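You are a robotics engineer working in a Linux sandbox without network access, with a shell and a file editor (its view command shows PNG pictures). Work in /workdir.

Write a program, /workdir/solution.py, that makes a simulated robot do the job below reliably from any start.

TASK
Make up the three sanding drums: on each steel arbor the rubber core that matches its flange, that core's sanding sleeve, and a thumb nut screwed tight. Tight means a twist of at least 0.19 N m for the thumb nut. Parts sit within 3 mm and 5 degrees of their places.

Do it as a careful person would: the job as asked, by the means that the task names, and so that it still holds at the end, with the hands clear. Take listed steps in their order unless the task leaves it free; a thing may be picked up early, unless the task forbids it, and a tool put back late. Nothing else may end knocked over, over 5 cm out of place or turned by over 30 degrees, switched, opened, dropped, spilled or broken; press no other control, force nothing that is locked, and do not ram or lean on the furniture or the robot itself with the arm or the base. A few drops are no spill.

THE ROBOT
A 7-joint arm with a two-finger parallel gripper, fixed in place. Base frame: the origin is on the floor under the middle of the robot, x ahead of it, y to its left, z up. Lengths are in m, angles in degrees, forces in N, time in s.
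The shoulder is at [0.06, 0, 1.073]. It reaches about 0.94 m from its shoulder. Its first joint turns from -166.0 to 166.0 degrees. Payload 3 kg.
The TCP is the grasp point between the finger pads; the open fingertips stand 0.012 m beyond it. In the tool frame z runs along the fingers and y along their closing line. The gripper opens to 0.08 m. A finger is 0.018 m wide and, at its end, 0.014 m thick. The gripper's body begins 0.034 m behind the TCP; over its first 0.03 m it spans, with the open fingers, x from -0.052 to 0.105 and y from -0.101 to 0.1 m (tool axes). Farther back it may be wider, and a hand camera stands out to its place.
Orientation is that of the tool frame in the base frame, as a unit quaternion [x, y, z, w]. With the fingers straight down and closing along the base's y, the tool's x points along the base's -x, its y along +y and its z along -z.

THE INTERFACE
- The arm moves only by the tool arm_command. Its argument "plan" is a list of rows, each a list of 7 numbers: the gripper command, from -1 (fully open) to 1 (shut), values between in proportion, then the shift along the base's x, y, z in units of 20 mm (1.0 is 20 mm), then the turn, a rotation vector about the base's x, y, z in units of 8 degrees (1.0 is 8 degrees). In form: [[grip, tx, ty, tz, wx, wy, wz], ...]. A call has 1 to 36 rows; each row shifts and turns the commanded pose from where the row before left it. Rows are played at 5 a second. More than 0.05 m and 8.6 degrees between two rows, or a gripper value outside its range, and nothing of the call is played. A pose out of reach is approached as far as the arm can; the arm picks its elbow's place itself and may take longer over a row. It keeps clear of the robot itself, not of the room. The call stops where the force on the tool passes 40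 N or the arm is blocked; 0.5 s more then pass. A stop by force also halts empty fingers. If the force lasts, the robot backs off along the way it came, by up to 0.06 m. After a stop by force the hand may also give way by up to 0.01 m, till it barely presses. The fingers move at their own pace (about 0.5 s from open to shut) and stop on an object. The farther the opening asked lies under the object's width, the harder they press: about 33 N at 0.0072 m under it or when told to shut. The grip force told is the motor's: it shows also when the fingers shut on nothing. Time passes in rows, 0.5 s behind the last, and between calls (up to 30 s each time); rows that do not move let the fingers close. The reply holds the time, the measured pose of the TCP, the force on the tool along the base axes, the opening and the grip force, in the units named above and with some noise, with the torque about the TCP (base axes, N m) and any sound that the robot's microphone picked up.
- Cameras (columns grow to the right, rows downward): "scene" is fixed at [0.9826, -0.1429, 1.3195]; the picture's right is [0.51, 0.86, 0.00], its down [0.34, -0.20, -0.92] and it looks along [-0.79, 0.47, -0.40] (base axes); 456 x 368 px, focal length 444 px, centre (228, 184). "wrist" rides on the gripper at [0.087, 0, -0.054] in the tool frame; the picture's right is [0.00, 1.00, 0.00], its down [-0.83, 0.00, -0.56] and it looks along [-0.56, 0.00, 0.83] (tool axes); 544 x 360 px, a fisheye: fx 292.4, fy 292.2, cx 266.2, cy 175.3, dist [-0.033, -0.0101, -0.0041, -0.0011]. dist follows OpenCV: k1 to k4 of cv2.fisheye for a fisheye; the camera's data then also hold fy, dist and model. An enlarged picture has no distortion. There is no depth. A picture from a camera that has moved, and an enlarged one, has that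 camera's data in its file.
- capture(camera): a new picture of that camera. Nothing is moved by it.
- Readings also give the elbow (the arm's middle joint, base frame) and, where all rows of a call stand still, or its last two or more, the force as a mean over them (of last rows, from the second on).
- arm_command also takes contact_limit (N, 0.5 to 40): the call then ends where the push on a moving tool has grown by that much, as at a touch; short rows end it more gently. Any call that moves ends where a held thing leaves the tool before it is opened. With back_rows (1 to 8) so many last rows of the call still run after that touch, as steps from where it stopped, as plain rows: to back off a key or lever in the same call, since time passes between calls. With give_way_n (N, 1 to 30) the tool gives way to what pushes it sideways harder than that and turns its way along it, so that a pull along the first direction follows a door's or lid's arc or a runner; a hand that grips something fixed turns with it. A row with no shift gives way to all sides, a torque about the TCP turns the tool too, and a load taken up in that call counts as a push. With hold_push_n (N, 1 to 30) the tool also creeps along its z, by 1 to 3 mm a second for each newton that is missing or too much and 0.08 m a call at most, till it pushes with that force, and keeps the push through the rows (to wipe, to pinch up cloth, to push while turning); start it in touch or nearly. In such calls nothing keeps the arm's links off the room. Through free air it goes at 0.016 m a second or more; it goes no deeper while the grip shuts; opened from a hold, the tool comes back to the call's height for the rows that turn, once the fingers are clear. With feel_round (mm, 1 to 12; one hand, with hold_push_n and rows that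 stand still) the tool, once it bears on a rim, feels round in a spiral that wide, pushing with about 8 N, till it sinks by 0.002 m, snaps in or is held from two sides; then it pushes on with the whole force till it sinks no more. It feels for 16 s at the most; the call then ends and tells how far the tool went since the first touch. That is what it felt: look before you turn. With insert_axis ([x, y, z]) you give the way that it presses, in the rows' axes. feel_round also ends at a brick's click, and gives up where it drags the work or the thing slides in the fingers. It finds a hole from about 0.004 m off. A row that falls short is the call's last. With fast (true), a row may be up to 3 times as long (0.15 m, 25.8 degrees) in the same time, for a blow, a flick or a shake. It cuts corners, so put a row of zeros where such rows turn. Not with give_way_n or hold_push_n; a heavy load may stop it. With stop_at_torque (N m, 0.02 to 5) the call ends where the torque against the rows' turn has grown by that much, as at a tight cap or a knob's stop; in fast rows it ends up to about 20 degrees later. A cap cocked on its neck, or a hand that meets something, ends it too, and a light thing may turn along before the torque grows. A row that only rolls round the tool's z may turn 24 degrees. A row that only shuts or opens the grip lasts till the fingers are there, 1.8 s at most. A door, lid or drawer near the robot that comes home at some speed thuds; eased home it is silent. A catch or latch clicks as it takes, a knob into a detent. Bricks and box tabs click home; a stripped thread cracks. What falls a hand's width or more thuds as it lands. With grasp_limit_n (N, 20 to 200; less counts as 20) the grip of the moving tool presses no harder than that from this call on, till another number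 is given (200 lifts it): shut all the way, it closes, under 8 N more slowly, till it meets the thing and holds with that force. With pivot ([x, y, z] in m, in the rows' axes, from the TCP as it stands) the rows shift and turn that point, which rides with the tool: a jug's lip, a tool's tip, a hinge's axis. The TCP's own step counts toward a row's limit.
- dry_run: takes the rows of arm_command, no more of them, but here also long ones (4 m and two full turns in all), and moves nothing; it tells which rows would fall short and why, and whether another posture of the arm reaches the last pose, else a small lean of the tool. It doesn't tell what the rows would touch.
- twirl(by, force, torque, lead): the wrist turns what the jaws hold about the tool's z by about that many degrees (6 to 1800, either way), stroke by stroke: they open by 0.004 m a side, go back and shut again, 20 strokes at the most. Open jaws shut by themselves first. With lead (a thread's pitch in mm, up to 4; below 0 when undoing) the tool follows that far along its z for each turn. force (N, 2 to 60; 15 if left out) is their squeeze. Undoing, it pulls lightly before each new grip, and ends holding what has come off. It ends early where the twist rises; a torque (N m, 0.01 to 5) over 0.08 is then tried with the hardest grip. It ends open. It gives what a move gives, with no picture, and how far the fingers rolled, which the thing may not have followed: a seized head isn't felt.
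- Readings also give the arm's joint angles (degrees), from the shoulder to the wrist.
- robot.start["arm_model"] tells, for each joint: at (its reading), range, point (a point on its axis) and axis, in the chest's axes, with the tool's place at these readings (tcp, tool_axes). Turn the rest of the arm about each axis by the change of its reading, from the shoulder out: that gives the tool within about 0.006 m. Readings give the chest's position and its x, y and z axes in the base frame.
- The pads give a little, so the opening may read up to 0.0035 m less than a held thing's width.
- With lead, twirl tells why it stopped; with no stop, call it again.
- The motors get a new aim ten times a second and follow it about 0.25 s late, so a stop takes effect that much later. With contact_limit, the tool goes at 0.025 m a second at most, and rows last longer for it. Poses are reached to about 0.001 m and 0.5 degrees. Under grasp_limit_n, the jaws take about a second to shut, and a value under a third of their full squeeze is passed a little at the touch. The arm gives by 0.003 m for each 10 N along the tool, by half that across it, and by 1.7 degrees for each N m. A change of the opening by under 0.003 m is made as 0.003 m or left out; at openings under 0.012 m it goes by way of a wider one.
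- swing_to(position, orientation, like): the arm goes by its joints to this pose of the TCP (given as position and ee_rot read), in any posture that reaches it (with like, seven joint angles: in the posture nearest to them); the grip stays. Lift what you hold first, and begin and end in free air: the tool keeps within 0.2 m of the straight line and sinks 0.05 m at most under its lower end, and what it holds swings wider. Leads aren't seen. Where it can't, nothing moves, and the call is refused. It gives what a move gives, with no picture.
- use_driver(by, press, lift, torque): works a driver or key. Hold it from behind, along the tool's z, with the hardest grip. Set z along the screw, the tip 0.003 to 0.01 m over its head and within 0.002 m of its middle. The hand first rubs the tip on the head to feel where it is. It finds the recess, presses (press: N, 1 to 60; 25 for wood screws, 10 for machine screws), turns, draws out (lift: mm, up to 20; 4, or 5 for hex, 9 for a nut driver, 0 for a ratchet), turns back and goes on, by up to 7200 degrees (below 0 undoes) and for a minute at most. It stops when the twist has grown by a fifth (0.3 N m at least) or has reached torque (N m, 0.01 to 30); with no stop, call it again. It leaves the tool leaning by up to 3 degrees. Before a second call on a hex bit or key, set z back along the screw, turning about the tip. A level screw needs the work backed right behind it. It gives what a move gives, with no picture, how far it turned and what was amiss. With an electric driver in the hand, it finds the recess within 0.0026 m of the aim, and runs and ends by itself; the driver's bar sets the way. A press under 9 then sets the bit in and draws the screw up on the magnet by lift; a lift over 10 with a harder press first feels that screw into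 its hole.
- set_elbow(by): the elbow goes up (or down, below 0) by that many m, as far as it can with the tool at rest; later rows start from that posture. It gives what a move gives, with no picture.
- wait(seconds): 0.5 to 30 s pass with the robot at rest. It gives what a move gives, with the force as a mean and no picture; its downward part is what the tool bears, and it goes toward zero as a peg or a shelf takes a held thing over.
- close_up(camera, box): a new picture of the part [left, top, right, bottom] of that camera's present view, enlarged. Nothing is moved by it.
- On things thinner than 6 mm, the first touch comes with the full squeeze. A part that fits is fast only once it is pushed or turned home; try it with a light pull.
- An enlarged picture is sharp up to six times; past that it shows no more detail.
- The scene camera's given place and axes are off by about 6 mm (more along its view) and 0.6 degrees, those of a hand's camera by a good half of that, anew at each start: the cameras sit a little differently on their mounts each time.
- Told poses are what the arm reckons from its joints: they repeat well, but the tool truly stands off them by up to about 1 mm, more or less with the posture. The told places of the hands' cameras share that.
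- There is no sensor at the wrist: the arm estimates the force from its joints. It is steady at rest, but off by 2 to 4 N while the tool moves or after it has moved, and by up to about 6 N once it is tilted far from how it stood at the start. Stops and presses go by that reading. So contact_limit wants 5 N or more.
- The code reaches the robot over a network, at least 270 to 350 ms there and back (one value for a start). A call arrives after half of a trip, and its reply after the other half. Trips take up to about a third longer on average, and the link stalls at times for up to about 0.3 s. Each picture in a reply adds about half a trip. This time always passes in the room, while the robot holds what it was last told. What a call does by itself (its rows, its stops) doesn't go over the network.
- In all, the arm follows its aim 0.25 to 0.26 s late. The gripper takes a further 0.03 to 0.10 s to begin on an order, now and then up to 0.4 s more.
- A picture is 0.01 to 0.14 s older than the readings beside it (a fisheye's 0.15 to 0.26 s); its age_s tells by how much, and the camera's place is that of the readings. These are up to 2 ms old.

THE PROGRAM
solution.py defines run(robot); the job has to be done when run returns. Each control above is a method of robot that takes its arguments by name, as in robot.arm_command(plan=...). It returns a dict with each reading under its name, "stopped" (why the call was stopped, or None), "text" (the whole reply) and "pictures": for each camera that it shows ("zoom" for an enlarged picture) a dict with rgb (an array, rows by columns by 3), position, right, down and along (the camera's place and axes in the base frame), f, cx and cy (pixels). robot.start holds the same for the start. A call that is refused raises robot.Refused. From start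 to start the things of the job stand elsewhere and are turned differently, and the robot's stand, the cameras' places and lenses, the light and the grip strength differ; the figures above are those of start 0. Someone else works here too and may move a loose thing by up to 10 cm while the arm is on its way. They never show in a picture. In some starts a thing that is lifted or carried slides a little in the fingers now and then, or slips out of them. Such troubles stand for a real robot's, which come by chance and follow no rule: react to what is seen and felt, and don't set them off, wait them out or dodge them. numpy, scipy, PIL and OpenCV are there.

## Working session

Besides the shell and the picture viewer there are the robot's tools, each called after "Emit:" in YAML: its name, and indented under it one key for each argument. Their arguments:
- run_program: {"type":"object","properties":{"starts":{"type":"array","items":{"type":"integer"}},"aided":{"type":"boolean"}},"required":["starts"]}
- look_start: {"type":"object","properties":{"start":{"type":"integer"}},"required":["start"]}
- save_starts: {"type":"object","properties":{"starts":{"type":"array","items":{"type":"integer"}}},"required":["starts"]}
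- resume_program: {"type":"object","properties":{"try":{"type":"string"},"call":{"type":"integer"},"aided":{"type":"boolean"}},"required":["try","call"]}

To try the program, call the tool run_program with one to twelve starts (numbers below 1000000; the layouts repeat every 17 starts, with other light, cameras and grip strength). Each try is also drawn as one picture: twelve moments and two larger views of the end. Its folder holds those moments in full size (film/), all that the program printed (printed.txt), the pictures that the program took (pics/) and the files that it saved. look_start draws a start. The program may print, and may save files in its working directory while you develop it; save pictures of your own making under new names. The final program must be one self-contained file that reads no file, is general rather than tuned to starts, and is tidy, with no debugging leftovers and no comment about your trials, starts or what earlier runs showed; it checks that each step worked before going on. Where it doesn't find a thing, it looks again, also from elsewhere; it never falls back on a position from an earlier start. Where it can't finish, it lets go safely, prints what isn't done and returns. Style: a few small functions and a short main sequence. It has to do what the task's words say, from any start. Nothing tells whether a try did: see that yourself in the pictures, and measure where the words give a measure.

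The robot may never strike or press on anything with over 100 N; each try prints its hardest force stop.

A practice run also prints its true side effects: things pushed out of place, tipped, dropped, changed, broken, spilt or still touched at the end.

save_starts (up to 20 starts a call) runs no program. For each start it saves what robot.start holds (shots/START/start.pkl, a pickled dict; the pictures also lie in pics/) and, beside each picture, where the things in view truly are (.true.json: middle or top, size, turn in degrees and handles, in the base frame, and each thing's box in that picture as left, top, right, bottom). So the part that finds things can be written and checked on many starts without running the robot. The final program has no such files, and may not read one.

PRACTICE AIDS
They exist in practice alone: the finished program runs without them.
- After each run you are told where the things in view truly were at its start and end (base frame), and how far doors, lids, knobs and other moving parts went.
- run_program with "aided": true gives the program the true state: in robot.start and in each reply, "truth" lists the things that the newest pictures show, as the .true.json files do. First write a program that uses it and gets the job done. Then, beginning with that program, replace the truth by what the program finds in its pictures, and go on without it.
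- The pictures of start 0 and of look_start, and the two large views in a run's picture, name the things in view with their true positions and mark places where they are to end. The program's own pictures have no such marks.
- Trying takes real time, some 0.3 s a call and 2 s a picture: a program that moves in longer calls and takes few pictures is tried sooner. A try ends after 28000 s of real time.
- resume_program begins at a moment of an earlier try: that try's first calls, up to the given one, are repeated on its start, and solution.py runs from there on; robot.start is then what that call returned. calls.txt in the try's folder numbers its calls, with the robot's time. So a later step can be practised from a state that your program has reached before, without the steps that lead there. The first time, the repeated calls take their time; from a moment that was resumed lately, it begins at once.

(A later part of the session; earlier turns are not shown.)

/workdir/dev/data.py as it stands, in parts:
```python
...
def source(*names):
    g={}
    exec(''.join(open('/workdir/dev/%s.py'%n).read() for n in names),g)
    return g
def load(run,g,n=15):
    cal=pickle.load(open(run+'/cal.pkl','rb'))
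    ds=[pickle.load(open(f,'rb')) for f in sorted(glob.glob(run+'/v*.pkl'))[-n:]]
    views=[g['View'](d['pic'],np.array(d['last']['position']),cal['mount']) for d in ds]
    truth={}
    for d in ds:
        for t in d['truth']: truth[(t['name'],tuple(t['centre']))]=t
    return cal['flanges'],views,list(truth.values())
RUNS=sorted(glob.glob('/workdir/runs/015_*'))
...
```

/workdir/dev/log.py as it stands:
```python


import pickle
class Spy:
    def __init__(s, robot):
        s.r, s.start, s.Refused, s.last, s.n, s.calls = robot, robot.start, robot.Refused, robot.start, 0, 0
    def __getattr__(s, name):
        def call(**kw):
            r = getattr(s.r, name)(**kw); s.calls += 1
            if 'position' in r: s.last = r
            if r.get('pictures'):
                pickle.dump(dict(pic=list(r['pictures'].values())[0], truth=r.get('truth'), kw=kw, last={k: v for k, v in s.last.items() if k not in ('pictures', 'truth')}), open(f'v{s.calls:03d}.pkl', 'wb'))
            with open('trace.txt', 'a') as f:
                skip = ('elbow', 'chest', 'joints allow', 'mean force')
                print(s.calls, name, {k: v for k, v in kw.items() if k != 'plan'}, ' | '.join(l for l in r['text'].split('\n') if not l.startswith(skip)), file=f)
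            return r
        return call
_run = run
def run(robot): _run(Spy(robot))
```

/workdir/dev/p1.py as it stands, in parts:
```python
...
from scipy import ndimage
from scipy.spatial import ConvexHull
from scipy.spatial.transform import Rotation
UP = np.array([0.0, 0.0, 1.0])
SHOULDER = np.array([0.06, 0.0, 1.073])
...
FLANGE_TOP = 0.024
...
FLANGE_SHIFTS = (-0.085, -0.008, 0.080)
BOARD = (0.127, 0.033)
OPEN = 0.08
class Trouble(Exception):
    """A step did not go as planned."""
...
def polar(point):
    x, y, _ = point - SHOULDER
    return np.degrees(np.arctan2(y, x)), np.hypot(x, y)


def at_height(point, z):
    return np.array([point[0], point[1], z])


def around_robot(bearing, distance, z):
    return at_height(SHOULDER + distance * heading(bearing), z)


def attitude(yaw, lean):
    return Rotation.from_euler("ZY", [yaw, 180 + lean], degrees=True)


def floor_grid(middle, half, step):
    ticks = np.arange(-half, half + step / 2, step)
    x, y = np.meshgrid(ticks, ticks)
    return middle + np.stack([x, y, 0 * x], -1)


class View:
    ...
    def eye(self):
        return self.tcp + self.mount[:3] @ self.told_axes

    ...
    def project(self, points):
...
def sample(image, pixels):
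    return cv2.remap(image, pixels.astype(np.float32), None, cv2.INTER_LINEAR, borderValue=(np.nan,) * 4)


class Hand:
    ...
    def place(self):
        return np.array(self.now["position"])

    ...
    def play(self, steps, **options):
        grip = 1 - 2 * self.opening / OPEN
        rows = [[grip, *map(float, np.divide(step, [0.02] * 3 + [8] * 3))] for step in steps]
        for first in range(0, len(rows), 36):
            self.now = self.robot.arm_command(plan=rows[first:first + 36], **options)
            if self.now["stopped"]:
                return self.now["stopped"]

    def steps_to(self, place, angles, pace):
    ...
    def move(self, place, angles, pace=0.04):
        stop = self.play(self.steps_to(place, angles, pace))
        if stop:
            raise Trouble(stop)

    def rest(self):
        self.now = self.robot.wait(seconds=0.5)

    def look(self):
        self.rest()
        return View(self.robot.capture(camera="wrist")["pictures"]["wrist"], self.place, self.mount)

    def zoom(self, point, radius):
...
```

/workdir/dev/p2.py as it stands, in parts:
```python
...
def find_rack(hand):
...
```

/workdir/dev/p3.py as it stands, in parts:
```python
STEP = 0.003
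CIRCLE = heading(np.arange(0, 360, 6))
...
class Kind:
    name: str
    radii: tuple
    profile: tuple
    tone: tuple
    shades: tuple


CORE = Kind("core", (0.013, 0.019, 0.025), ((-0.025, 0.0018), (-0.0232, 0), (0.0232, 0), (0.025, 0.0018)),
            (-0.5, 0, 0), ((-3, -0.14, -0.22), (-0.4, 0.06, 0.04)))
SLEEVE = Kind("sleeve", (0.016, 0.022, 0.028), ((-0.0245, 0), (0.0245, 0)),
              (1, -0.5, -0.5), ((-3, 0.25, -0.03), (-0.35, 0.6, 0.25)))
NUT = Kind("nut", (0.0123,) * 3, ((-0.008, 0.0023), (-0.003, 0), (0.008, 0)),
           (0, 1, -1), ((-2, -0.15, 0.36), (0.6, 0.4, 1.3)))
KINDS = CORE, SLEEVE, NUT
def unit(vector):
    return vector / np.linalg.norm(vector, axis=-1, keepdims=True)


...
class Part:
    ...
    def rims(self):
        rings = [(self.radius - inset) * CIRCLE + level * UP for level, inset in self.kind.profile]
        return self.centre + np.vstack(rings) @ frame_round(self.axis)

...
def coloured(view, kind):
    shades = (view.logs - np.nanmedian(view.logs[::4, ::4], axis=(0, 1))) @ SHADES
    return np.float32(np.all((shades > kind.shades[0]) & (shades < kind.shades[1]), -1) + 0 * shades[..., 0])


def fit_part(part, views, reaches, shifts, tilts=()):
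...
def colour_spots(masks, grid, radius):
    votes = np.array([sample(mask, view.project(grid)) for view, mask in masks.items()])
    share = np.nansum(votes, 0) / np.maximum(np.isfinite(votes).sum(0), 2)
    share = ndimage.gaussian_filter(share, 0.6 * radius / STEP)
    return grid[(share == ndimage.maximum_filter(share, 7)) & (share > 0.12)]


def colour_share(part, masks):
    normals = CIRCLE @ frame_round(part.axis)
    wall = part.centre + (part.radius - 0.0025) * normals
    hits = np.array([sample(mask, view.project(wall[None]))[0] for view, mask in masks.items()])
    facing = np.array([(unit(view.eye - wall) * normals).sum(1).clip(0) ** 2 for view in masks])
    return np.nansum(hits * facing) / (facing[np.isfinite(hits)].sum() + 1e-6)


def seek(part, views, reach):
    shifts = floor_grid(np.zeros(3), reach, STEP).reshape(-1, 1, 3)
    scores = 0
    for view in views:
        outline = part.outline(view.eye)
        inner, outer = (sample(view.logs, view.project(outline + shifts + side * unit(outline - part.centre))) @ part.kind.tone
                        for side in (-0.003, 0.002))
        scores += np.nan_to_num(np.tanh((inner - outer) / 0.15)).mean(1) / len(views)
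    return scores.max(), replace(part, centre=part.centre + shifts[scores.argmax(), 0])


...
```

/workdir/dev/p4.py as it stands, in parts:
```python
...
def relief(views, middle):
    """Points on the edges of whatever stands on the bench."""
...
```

View /tmp/m.png

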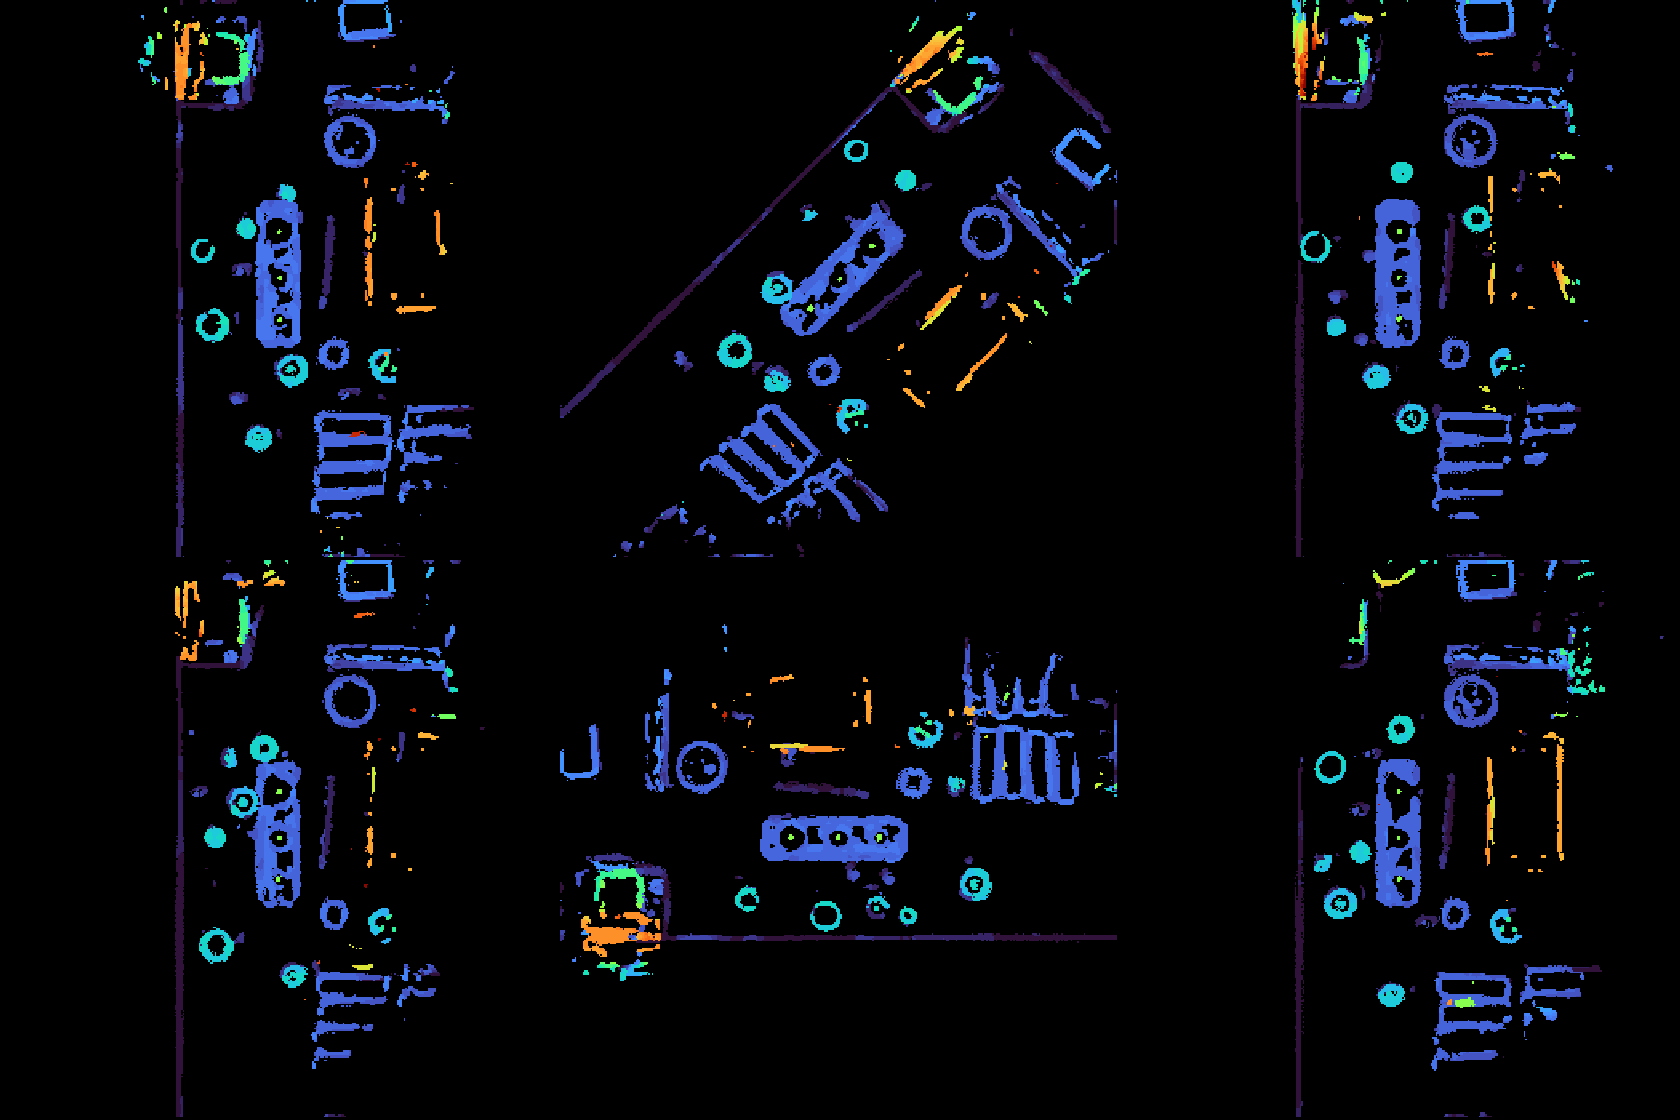

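```bash
cd /workdir && python - <<'E'
s=open('dev/p3.py').read()
s=s.replace("(1, -0.5, -0.5), ((-3, 0.25","(1.4, -0.7, -0.7), ((-3, 0.25")
s=s[:s.index('def seek')]+'''def seek(part, views, shifts):
    """Moves the part by that shift which gives its outline the most contrast. Also gives that contrast, up to 1."""
    shifts, scores = shifts.reshape(-1, 1, 3), 0
    for view in views:
        outline = part.outline(view.eye)
        inner, outer = (sample(view.logs, view.project(outline + shifts + side * unit(outline - part.centre)))
                        for side in (-0.003, 0.002))
        scores += np.nan_to_num(np.tanh((inner - outer) @ part.kind.tone / 0.15)).mean(1) / len(views)
    return scores.max(), replace(part, centre=part.centre + shifts[scores.argmax(), 0])


def best(scored):
    return max(scored, key=lambda pair: pair[0])


def identify(kind, spot, views):
    shifts = floor_grid(np.zeros(3), 0.024, STEP)
    score, part = best(seek(Part(kind, radius, spot, UP), views, shifts) for radius in set(kind.radii))
    return score, fit_part(part, views, (0.004, 0.004), 0.01 * np.eye(3)[:2])[1]


def find_parts(kind, views, middle):
    masks, found = {view: coloured(view, kind) for view in views}, []
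    for spot in colour_spots(masks, floor_grid(middle + kind.profile[-1][0] * UP, 0.52, STEP), kind.radii[1]):
        around = spot + 0.02 * CIRCLE[None]
        seeing = [view for view in views if np.isfinite(sample(masks[view], view.project(around))).all()]
        if len(seeing) > 1:
            score, part = identify(kind, spot, sorted(seeing, key=lambda view: np.linalg.norm(view.eye - spot))[:6])
            if score > 0.45 and colour_share(part, masks) > 0.3:
                found.append((score, part))
    note(kind.name, [(round(s, 2), p.radius, p.centre.round(4).tolist()) for s, p in sorted(found, key=lambda f: -f[0])])
    parts = []
    for radius in kind.radii:
        _, part = best([(0, None)] + [pair for pair in found if pair[1].radius == radius])
        if part:
            parts.append(part)
            found = [pair for pair in found if np.linalg.norm(pair[1].centre - part.centre) > 0.015]
    return parts
'''
open('dev/p3.py','w').write(s)
E
cat > /tmp/a.py <<'E'
import sys,time; sys.path.insert(0,'/workdir/dev')
from data import *
g=source('p1','p2','p3'); g['note']=lambda n,f: print('  ',n,[round(float(x[0]),2) for x in f],end=' '); globals().update(g)
for r in RUNS:
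    fl,views,truth=load(r,g)
    t0=time.time(); print(r[-12:])
    for k in KINDS:
        T=[t for t in truth if t['name'].endswith(k.name)]
        s=''
        for p in find_parts(k,views,fl[1]-0.024*UP):
            t=min(T,key=lambda t:np.linalg.norm(t['centre']-p.centre)); e=np.linalg.norm((t['centre']-p.centre)[:2])*1000
            ok=e<4 and abs(t['size'][0]/2-p.radius)<.001
            s+=f" {'' if ok else 'X'}e{e:.1f}"
        print(s,end='')
    print('  t',round(time.time()-t0,1))
E
python /tmp/a.py
```

```text
s/015_start1
   core [0.97, 0.96, 0.96, 0.63]  e0.9 e0.3 e0.5   sleeve [0.92, 0.92, 0.91, 0.88]  e1.0 e0.9 e1.3   nut [0.98, 0.94, 0.88, 0.57, 0.51]  e0.5 e0.8 e0.9  t 2.1
/015_start11
   core [0.97, 0.96, 0.82, 0.68]  e1.3 e0.4 e1.4   sleeve [0.91, 0.9, 0.76]  e2.3 e0.9 e0.6   nut [0.98, 0.95, 0.91, 0.55]  e1.4 e1.0 e0.5  t 2.1
/015_start12
   core [0.95, 0.93, 0.92, 0.65]  e1.1 e1.1 e1.1   sleeve [0.91, 0.88, 0.86]  e2.2 e2.4 e0.4   nut [0.98, 0.96, 0.87, 0.57, 0.54]  e1.9 e1.4 e1.0  t 2.0
/015_start13
   core [0.99, 0.98, 0.97]  e0.8 e1.5 e1.1   sleeve [0.92, 0.91, 0.88, 0.84]  e1.4 e1.2 e1.4   nut [0.99, 0.99, 0.95, 0.57]  e1.0 e1.7 e1.6  t 1.8
/015_start16
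   core [0.99, 0.98, 0.98, 0.62, 0.61]  e0.5 e0.2 e0.6   sleeve [0.93, 0.92, 0.92, 0.89]  e1.0 e1.0 e1.4   nut [0.99, 0.98, 0.96, 0.58, 0.5]  e0.6 e0.9 e1.0  t 1.9
s/015_start2
   core [0.95, 0.9, 0.87]  e1.1 e0.1 e1.0   sleeve [0.93, 0.93, 0.81]  e2.3 e2.3 e1.1   nut [0.99, 0.98, 0.95, 0.55, 0.54]  e1.0 e0.7 e0.8  t 1.7
s/015_start3
   core [0.99, 0.99, 0.93, 0.65]  e0.6 e1.3 e1.3   sleeve [0.9, 0.86, 0.82]  e0.7 e1.3 e1.2   nut [1.0, 0.87, 0.83, 0.59]  e0.7 e1.0 e1.4  t 1.9
s/015_start4
   core [0.98, 0.96, 0.96]  e0.7 e0.7 e0.5   sleeve [0.89, 0.81, 0.67]  e1.6 e1.6 e2.6   nut [0.95, 0.95, 0.9, 0.57]  e0.9 e1.6 e0.5  t 1.9
s/015_start6
   core [0.98, 0.98, 0.94, 0.63]  e2.2 e2.3 e1.9   sleeve [0.88, 0.87, 0.76]  e2.4 e2.5 e2.1   nut [1.0, 0.99, 0.98, 0.54, 0.52]  e2.0 e0.9 e0.6  t 2.1
s/015_start7
   core [0.98, 0.93, 0.92, 0.67, 0.66]  e1.3 e0.5 e0.3   sleeve [0.9, 0.89, 0.89, 0.83]  e0.7 e0.4 e0.1   nut [0.99, 0.98, 0.98, 0.57]  e0.2 e1.0 e0.2  t 2.0
s/015_start9
   core [0.98, 0.98, 0.94]  e0.5 e0.5 e0.6   sleeve [0.95, 0.87, 0.81]  e0.6 e0.7 e1.0   nut [0.99, 0.99, 0.94, 0.57, 0.5]  e0.8 e0.6 e1.1  t 2.0
```

```bash
cd /workdir && cat > dev/r1.py <<'E'


HAND_BOXES = np.array([  # x from, x to, |y| from, |y| to, z of the front; fingers as when shut
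    [-10, 10, 0, 14, 12], [-10, 10, 0, 20, -8], [-10, 10, 0, 27, -16],
    [-20, 20, -103, 103, -34], [-25, 25, -103, 103, -48], [-32, 32, -103, 103, -72], [-53, 0, -18, 18, -46],
    [77, 112, -14, 14, -50], [50, 82, -14, 14, -70], [0, 50, -14, 14, -82], [-44, 44, -44, 44, -105],
    [-65, 65, -65, 65, -130]]) / 1000
FINGER_BOXES = 3
PAD = 0.007
FINGER_GAP = 0.006
ARBOR = 0.058
SIZES = "small", "medium", "large"


def survey(hand, middle):
    """Pictures from three arcs over the rack; the outer arc looks back toward the robot."""
    bearing, distance = polar(middle)
    distance = np.clip(distance, 0.44, 0.62)
    bearings, views = bearing + np.degrees(np.linspace(-0.3, 0.3, 5) / distance), []
    hand.move(at_height(hand.place, middle[2] + 0.25), hand.angles)
    for out, yaw, lean in ((0.09, 165, 25), (0.05, 0, 10), (-0.1, 0, 10)):
        for bearing in bearings:
            hand.move(around_robot(bearing, distance + out, middle[2] + 0.3), (bearing + yaw, lean))
            views.append(hand.look())
        bearings = bearings[::-1]
    return views


class Bench:
    def __init__(self, flanges):
        self.flanges, self.level = flanges, flanges[0, 2] - FLANGE_TOP
        self.loose, self.fitted, self.vacant, self.clutter = [], [], [], None

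    def seat(self, kind, size):
        foot = self.flanges[size] + (2 * CORE.profile[-1][0] * UP if kind is NUT else 0)
        return Part(kind, kind.radii[size], foot + kind.profile[-1][0] * UP, UP)

    def known_points(self):
        along = unit(self.flanges[2] - self.flanges[0])
        patch = floor_grid(np.zeros(3), 1, 0.05).reshape(-1, 3)[:, :2] * BOARD
        board = self.flanges[1] - FLANGE_SHIFTS[1] * along - 0.003 * UP + patch @ [along, np.cross(UP, along)]
        tips = [flange + ARBOR * UP + 0.004 * CIRCLE[::3] for flange in self.flanges]
        return np.vstack([board, *tips, *(part.rims() for part in self.loose + self.fitted)])

    def look_over(self, hand):
        middle = at_height(self.flanges[1], self.level)
        views = survey(hand, middle)
        self.loose = [part for kind in KINDS for part in find_parts(kind, views, middle)]
        points = relief(views, middle)
        gaps, _ = KDTree(self.known_points()[:, :2]).query(points[:, :2])
        strange = (gaps > 0.012) & (points[:, 2] > self.level + 0.003)
        for part in self.loose:
            strange &= np.linalg.norm((points - part.centre)[:, :2], axis=1) > part.radius
        self.clutter = points[strange]

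    def risk(self, near):
        """A function that rates how hard the hand would meet things on its way to a pose near that place."""
        known = self.known_points()
        points, weights = np.vstack([known, self.clutter]), np.r_[[1] * len(known), [0.2] * len(self.clutter)]
        spread = np.linalg.norm((points - near)[:, :2], axis=1)
        points, weights = points[spread < 0.17], weights[spread < 0.17]

        def rate(tcp, turn, opening):
            boxes = HAND_BOXES.copy()
            boxes[:FINGER_BOXES, 2:4] += opening / 2
            x, y, z = ((points - tcp) @ turn.as_matrix()).T[..., None]
            gaps = np.max([boxes[:, 0] - x, x - boxes[:, 1], boxes[:, 2] - abs(y), abs(y) - boxes[:, 3], z - boxes[:, 4]], 0)
            slope, _, drop = turn.as_matrix()[2]
            lowest = tcp[2] + (boxes[:, :2] * slope + boxes[:, 4:] * drop)[FINGER_BOXES:].min() - self.level
            return weights @ np.exp(-gaps.min(1).clip(0) / 0.001) + 0.3 * np.exp(-gaps[:, FINGER_BOXES:].min().clip(0) / 0.01) + 30 * np.exp(-lowest / 0.0015) + strain(tcp, turn)
        return rate


def strain(tcp, turn):
    forward = turn.apply(UP)
    wrist = tcp - 0.207 * forward - SHOULDER
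    stretch = np.hypot(wrist @ forward, np.linalg.norm(np.cross(wrist, forward)) - 0.088)
    return np.exp((stretch - 0.695) / 0.005)


def grip_place(part, turn, level):
    tcp = part.centre + part.kind.grip * part.axis - turn.apply(PAD * UP)
    slope, _, drop = abs(turn.as_matrix()[2])
    return at_height(tcp, max(tcp[2], level + 0.004 + 0.009 * slope + 0.012 * drop))


def upright_lean(axis):
    return np.degrees(np.arctan2(axis[0], -axis[2]))


def plan_grasp(bench, part):
    rate, bearing, options = bench.risk(part.centre), polar(part.centre)[0], []
    for yaw, lean in product(range(-90, 181, 3), (0, -10, 10, -15, 15, -20, 20, -25, 25, -29, 30, 40, 50)):
        turn = attitude(bearing + yaw, lean)
        bother = abs(yaw - 30) / 1000 + abs(lean) / 40 + (part.kind is NUT and lean != 0)
        if options and -bother < best(options)[0]:
            continue
        risk = rate(grip_place(part, turn, bench.level), turn, 2 * (part.radius + FINGER_GAP))
        options.append((-risk - bother, (bearing + yaw, lean)))
    return best(options)


def lower(hand, place, angles, limit=8):
    for share, pace in ((0.88, 0.005), (1, 0.003)):
        stop = hand.play(hand.steps_to(hand.place + share * (place - hand.place), angles, pace), contact_limit=limit)
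        if stop:
            return stop


def look_closely(hand, part):
    hand.rest()
    views = [hand.zoom(part.centre, part.radius + 0.04)]
    score, found = seek(part, views, floor_grid(np.zeros(3), 0.015, STEP))
    support, found = fit_part(found, views, (0.004, 0.002, 0.001), 0.01 * np.eye(3)[:2])
    note("close", part.kind.name, part.radius, round(score, 2), round(support, 2), (found.centre * 1000).round(1), ((found.centre - part.centre) * 1000).round(1))
    if support < 0.25:
        raise Trouble(f"the {part.kind.name} is no longer where it was")
    return found


def pick(hand, bench, part):
    merit, angles = plan_grasp(bench, part)
    note("plan", part.kind.name, part.radius, round(merit, 2), round(angles[0] - polar(part.centre)[0]), angles[1])
    turn = attitude(*angles)
    forward = turn.apply(UP)

    def backed(height):
        tcp = grip_place(part, turn, bench.level)
        return tcp + forward * (bench.level + height - tcp[2]) / forward[2]

    hand.opening = 2 * (part.radius + FINGER_GAP)
    hand.move(backed(0.15), angles)
    hand.move(backed(0.115), angles)
    part.centre = look_closely(hand, part).centre
    if stop := lower(hand, grip_place(part, turn, bench.level), angles):
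        raise Trouble(stop)
    hand.opening = 0
    hand.play(np.zeros((3, 6)), grasp_limit_n=part.kind.squeeze)
    note("grip", hand.now["grip_width"], hand.now["finger_force"])
    if not -0.0045 < hand.now["grip_width"] - 2 * part.radius < 0.002:
        raise Trouble(f"the fingers did not close on the {part.kind.name}")
    bench.loose.remove(part)
    bench.vacant.append(part.centre)
    held = replace(part, centre=hand.turn.inv().apply(part.centre - hand.place) * [1, 0, 1], axis=unit(hand.turn.inv().apply(part.axis) * [1, 0, 1]))
    check_hold(hand, held)
    hand.move(backed(0.1 + part.half + part.kind.grip + PAD + abs(angles[1]) / 1000), angles, 0.02)
    return held


def check_hold(hand, held):
    hand.rest()
    across, closing, forward = hand.turn.as_matrix().T
    part = replace(held, centre=hand.place + hand.turn.apply(held.centre), axis=hand.turn.apply(held.axis))
    views = [hand.zoom(part.centre, part.radius + 0.035)]
    support, still = fit_part(part, views, (0.003, 0.002, 0.001), 0.003 * np.array([np.cross(closing, part.axis), closing]))
    support2, slid = fit_part(part, views, (0.008, 0.005, 0.003, 0.002, 0.001), 0.005 * np.array([across, closing, forward]), [0.2 * closing])
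    f = lambda p: (hand.turn.inv().apply(p.centre - part.centre) * 1000).round(1)
    note("hold", (held.centre * 1000).round(1), round(support, 2), f(still), round(support2, 2), f(slid), round(upright_lean(hand.turn.inv().apply(slid.axis)) - upright_lean(held.axis), 1), hand.now["grip_width"])
    return held


def put(hand, bench, held, centre):
    lean, rate, bearing = upright_lean(held.axis), bench.risk(centre), polar(centre)[0]
    opening = 2 * (held.radius + FINGER_GAP)
    turns = {bearing + yaw: attitude(bearing + yaw, lean) for yaw in range(-90, 181, 5)}
    merit, yaw = best((-rate(centre - turn.apply(held.centre), turn, opening) - abs(yaw - bearing - 30) / 1000, yaw) for yaw, turn in turns.items())
    note("put", round(merit, 2), round(yaw - bearing), round(lean, 1))
    angles, tcp = (yaw, lean), centre - turns[yaw].apply(held.centre)
    hand.move(at_height(tcp, hand.place[2]), angles, 0.03)
    check_hold(hand, held)
    stop = lower(hand, tcp - 0.002 * UP, angles)
    hand.rest()
    miss = hand.place - tcp
    note("down", (miss * 1000).round(1), hand.now["contact_force"], stop)
    hand.opening = opening
    hand.play(np.zeros((2, 6)))
    forward = hand.turn.apply(UP)
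    hand.move(hand.place + forward * (bench.level + 0.15 - hand.place[2]) / forward[2], angles, 0.02)


def fit(hand, bench, kind, size):
    seat = bench.seat(kind, size)
    part = next((part for part in bench.loose if (part.kind, part.radius) == (kind, seat.radius)), None)
    if not part:
        raise Trouble("not found")
    held = pick(hand, bench, part)
    if kind is NUT and abs(upright_lean(held.axis)) > 3:
        stands = [Part(NUT, part.radius, at_height(spot, bench.level + part.half), UP) for spot in bench.vacant]
        _, part = best((plan_grasp(bench, stand)[0], stand) for stand in stands)
        put(hand, bench, held, part.centre)
        bench.loose.append(part)
        held = pick(hand, bench, part)
    if kind is NUT:
        seat.centre = seat.centre + 0.0075 * UP
    put(hand, bench, held, seat.centre)
    look_closely(hand, seat)
    bench.fitted.append(seat)


def run(robot):
    hand = Hand(robot)
    bench = Bench(find_rack(hand))
    pickle.dump(dict(flanges=bench.flanges, mount=hand.mount), open('cal.pkl', 'wb'))
    bench.look_over(hand)
    for kind, size in product(KINDS, range(3)):
        for attempt in range(2):
            try:
                fit(hand, bench, kind, size)
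                break
            except Trouble as trouble:
                print(kind.name, size, str(trouble)[:90]); note("TROUBLE", trouble)
                hand.look()
                hand.opening = hand.now["grip_width"] + 0.01
                hand.play(np.zeros((2, 6)))
                forward = hand.turn.apply(UP)
                hand.move(hand.place + forward * (bench.level + 0.15 - hand.place[2]) / forward[2], hand.angles, 0.02)
                hand.opening = OPEN
                bench.look_over(hand)
E
python - <<'E'
s=open('/workdir/dev/p3.py').read()
s=s.replace("    shades: tuple\n","    shades: tuple\n    grip: float\n    squeeze: float\n")
s=s.replace("(-0.4, 0.06, 0.04)))","(-0.4, 0.06, 0.04)), 0.008, 20)").replace("(-0.35, 0.6, 0.25)))","(-0.35, 0.6, 0.25)), 0.008, 20)").replace("(0.6, 0.4, 1.3)))","(0.6, 0.4, 1.3)), 0.002, 200)")
open('/workdir/dev/p3.py','w').write(s)
s=open('/workdir/dev/p1.py').read()
s=s.replace("import ConvexHull","import ConvexHull, KDTree")
open('/workdir/dev/p1.py','w').write(s)
s=open('/workdir/dev/log.py').read()
s=s.replace("def run(robot): _run(Spy(robot))","""def note(*a):
    with open('notes.txt', 'a') as f: print(_spy.calls, round(_spy.last['time']), *a, file=f)
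def run(robot):
    global _spy
    _spy = Spy(robot)
    _run(_spy)""")
open('/workdir/dev/log.py','w').write(s)
E
cat > /tmp/d.py <<'E'
import sys,time; sys.path.insert(0,'/workdir/dev')
from data import *
g=source('p1','p2','p3','p4','r1'); g['note']=lambda *a:None; globals().update(g)
for r in RUNS:
    fl,views,truth=load(r,g)
    g['survey']=lambda h,m:views
    b=Bench(fl); b.look_over(None); t0=time.time(); s=''
    for p in list(b.loose):
        m,a=plan_grasp(b,p); s+=f" {p.kind.name[0]}[{-m:.1f} {a[0]-polar(p.centre)[0]:.0f} {a[1]}]"
        b.loose.remove(p); b.fitted.append(b.seat(p.kind,len(b.fitted)%3))
    print(r[-7:],s,round(time.time()-t0,1))
E
python /tmp/d.py
```

```text
_start1  c[0.1 30 0] c[0.1 48 0] c[0.1 30 0] s[0.1 -3 0] s[0.1 -3 0] s[0.0 30 0] n[0.1 45 0] n[0.1 30 0] n[1.7 -9 10] 1.0
start11  c[0.1 66 0] c[0.1 30 0] c[0.1 18 0] s[0.2 33 0] s[0.1 30 0] s[0.1 27 0] n[1.3 150 0] n[0.6 63 0] n[0.1 66 0] 1.0
start12  c[0.1 30 0] c[0.1 6 0] c[0.2 -36 0] s[0.1 30 0] s[0.1 30 0] s[0.0 30 0] n[1.7 180 10] n[1.5 3 -10] n[0.1 69 0] 1.1
start13  c[0.1 21 0] c[0.1 30 0] c[0.5 15 -15] s[0.1 69 0] s[0.7 168 10] s[0.1 -3 0] n[0.2 -30 0] n[0.9 156 0] n[0.1 0 0] 1.5
start16  c[0.1 30 0] c[0.1 24 0] c[0.1 30 0] s[0.1 48 0] s[0.4 69 0] s[0.1 30 0] n[1.0 159 0] n[0.4 150 0] n[0.1 30 0] 1.3
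_start2  c[0.1 30 0] c[0.8 6 -25] c[0.1 6 0] s[0.1 27 0] s[0.1 30 0] s[0.0 30 0] n[0.1 27 0] n[0.1 -12 0] n[2.0 -27 -25] 1.4
_start3  c[0.1 30 0] c[0.1 30 0] c[0.1 21 0] s[0.7 12 -20] s[0.1 30 0] s[0.1 0 0] n[0.1 30 0] n[0.1 30 0] n[1.9 -21 10] 1.4
_start4  c[0.2 -27 0] c[0.2 15 0] c[0.1 30 0] s[0.1 24 0] s[0.1 30 0] s[0.2 147 0] n[0.1 9 0] n[0.1 30 0] n[0.1 75 0] 0.6
_start6  c[0.1 63 0] c[0.1 30 0] c[0.1 -21 0] s[0.1 21 0] s[0.1 12 0] s[0.1 0 0] n[0.2 30 0] n[0.1 30 0] n[0.1 6 0] 0.6
_start7  c[0.1 12 0] c[0.1 36 0] c[0.1 30 0] s[0.1 30 0] s[0.1 30 0] s[0.0 30 0] n[0.4 180 0] n[2.1 180 15] n[0.3 -3 0] 0.9
_start9  c[0.1 30 0] c[0.1 9 0] c[0.1 48 0] s[0.2 -33 0] s[0.1 36 0] s[0.0 30 0] n[0.2 -9 0] n[0.2 -15 0] n[0.1 -21 0] 0.7
```

```bash
cd /workdir && python - <<'E'
s=open('dev/r1.py').read()
s=s.replace("        self.clutter = points[strange]\n","        self.clutter = points[strange | (points[:, 2] > self.level + TALL)]\n")
s=s.replace("ARBOR = 0.058\n","ARBOR = 0.058\nTALL = 0.1\n")
s=s.replace("weights[spread < 0.17]\n","weights[spread < 0.17]\n        berths = np.where(points[:, 2] > self.level + TALL, 0.005, 0.001)\n")
s=s.replace("np.exp(-gaps.min(1).clip(0) / 0.001)","np.exp(-gaps.min(1).clip(0) / berths)")
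s=s.replace("[-65, 65, -65, 65, -130]","[40, 112, -50, 50, -90], [-65, 65, -65, 65, -130]")
open('dev/r1.py','w').write(s)
E
python /tmp/d.py; cat > dev/build.sh <<'E'
cd /workdir/dev; cat p1.py p2.py p3.py p4.py r1.py log.py > ../solution.py
E
sh dev/build.sh
```

```text
_start1  c[0.1 30 0] c[0.1 48 0] c[0.1 30 0] s[0.1 -3 0] s[0.1 -3 0] s[0.0 30 0] n[0.1 45 0] n[0.1 30 0] n[1.8 -9 10] 1.3
start11  c[0.1 66 0] c[0.1 30 0] c[0.1 18 0] s[0.2 33 0] s[0.1 30 0] s[0.1 27 0] n[1.3 150 0] n[1.5 57 0] n[0.1 66 0] 1.2
start12  c[0.1 30 0] c[0.1 6 0] c[0.2 -36 0] s[0.1 30 0] s[0.1 30 0] s[0.0 30 0] n[1.7 180 10] n[1.5 3 -10] n[0.1 69 0] 1.1
start13  c[0.1 21 0] c[0.1 30 0] c[0.5 15 -15] s[0.1 69 0] s[1.3 168 25] s[0.1 -3 0] n[0.2 -30 0] n[0.9 156 0] n[0.1 0 0] 1.6
start16  c[0.1 30 0] c[0.1 6 0] c[0.1 30 0] s[0.1 48 0] s[0.8 -90 -15] s[0.1 30 0] n[1.0 159 0] n[0.4 150 0] n[0.1 30 0] 1.4
_start2  c[0.1 30 0] c[0.8 3 -25] c[0.1 6 0] s[0.1 27 0] s[0.1 30 0] s[0.0 30 0] n[0.1 27 0] n[0.1 -12 0] n[2.0 -27 -25] 1.2
_start3  c[0.1 30 0] c[0.1 30 0] c[0.1 21 0] s[1.0 18 -29] s[0.1 30 0] s[0.1 0 0] n[0.1 30 0] n[0.1 30 0] n[1.9 -21 10] 1.3
_start4  c[0.2 -27 0] c[0.2 15 0] c[0.1 30 0] s[0.1 24 0] s[0.1 30 0] s[0.2 147 0] n[0.1 9 0] n[0.1 30 0] n[0.2 93 0] 0.5
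_start6  c[0.1 63 0] c[0.1 30 0] c[0.1 -21 0] s[0.1 21 0] s[0.1 12 0] s[0.1 0 0] n[0.2 30 0] n[0.1 30 0] n[0.1 0 0] 0.5
_start7  c[0.1 12 0] c[0.1 36 0] c[0.1 30 0] s[0.1 30 0] s[0.1 30 0] s[0.0 30 0] n[0.4 180 0] n[6.4 36 -29] n[0.3 -3 0] 0.9
_start9  c[0.1 30 0] c[0.1 9 0] c[0.1 48 0] s[0.2 -51 0] s[0.1 45 0] s[0.0 30 0] n[0.4 -3 0] n[0.6 -24 0] n[0.2 -18 0] 0.6
```

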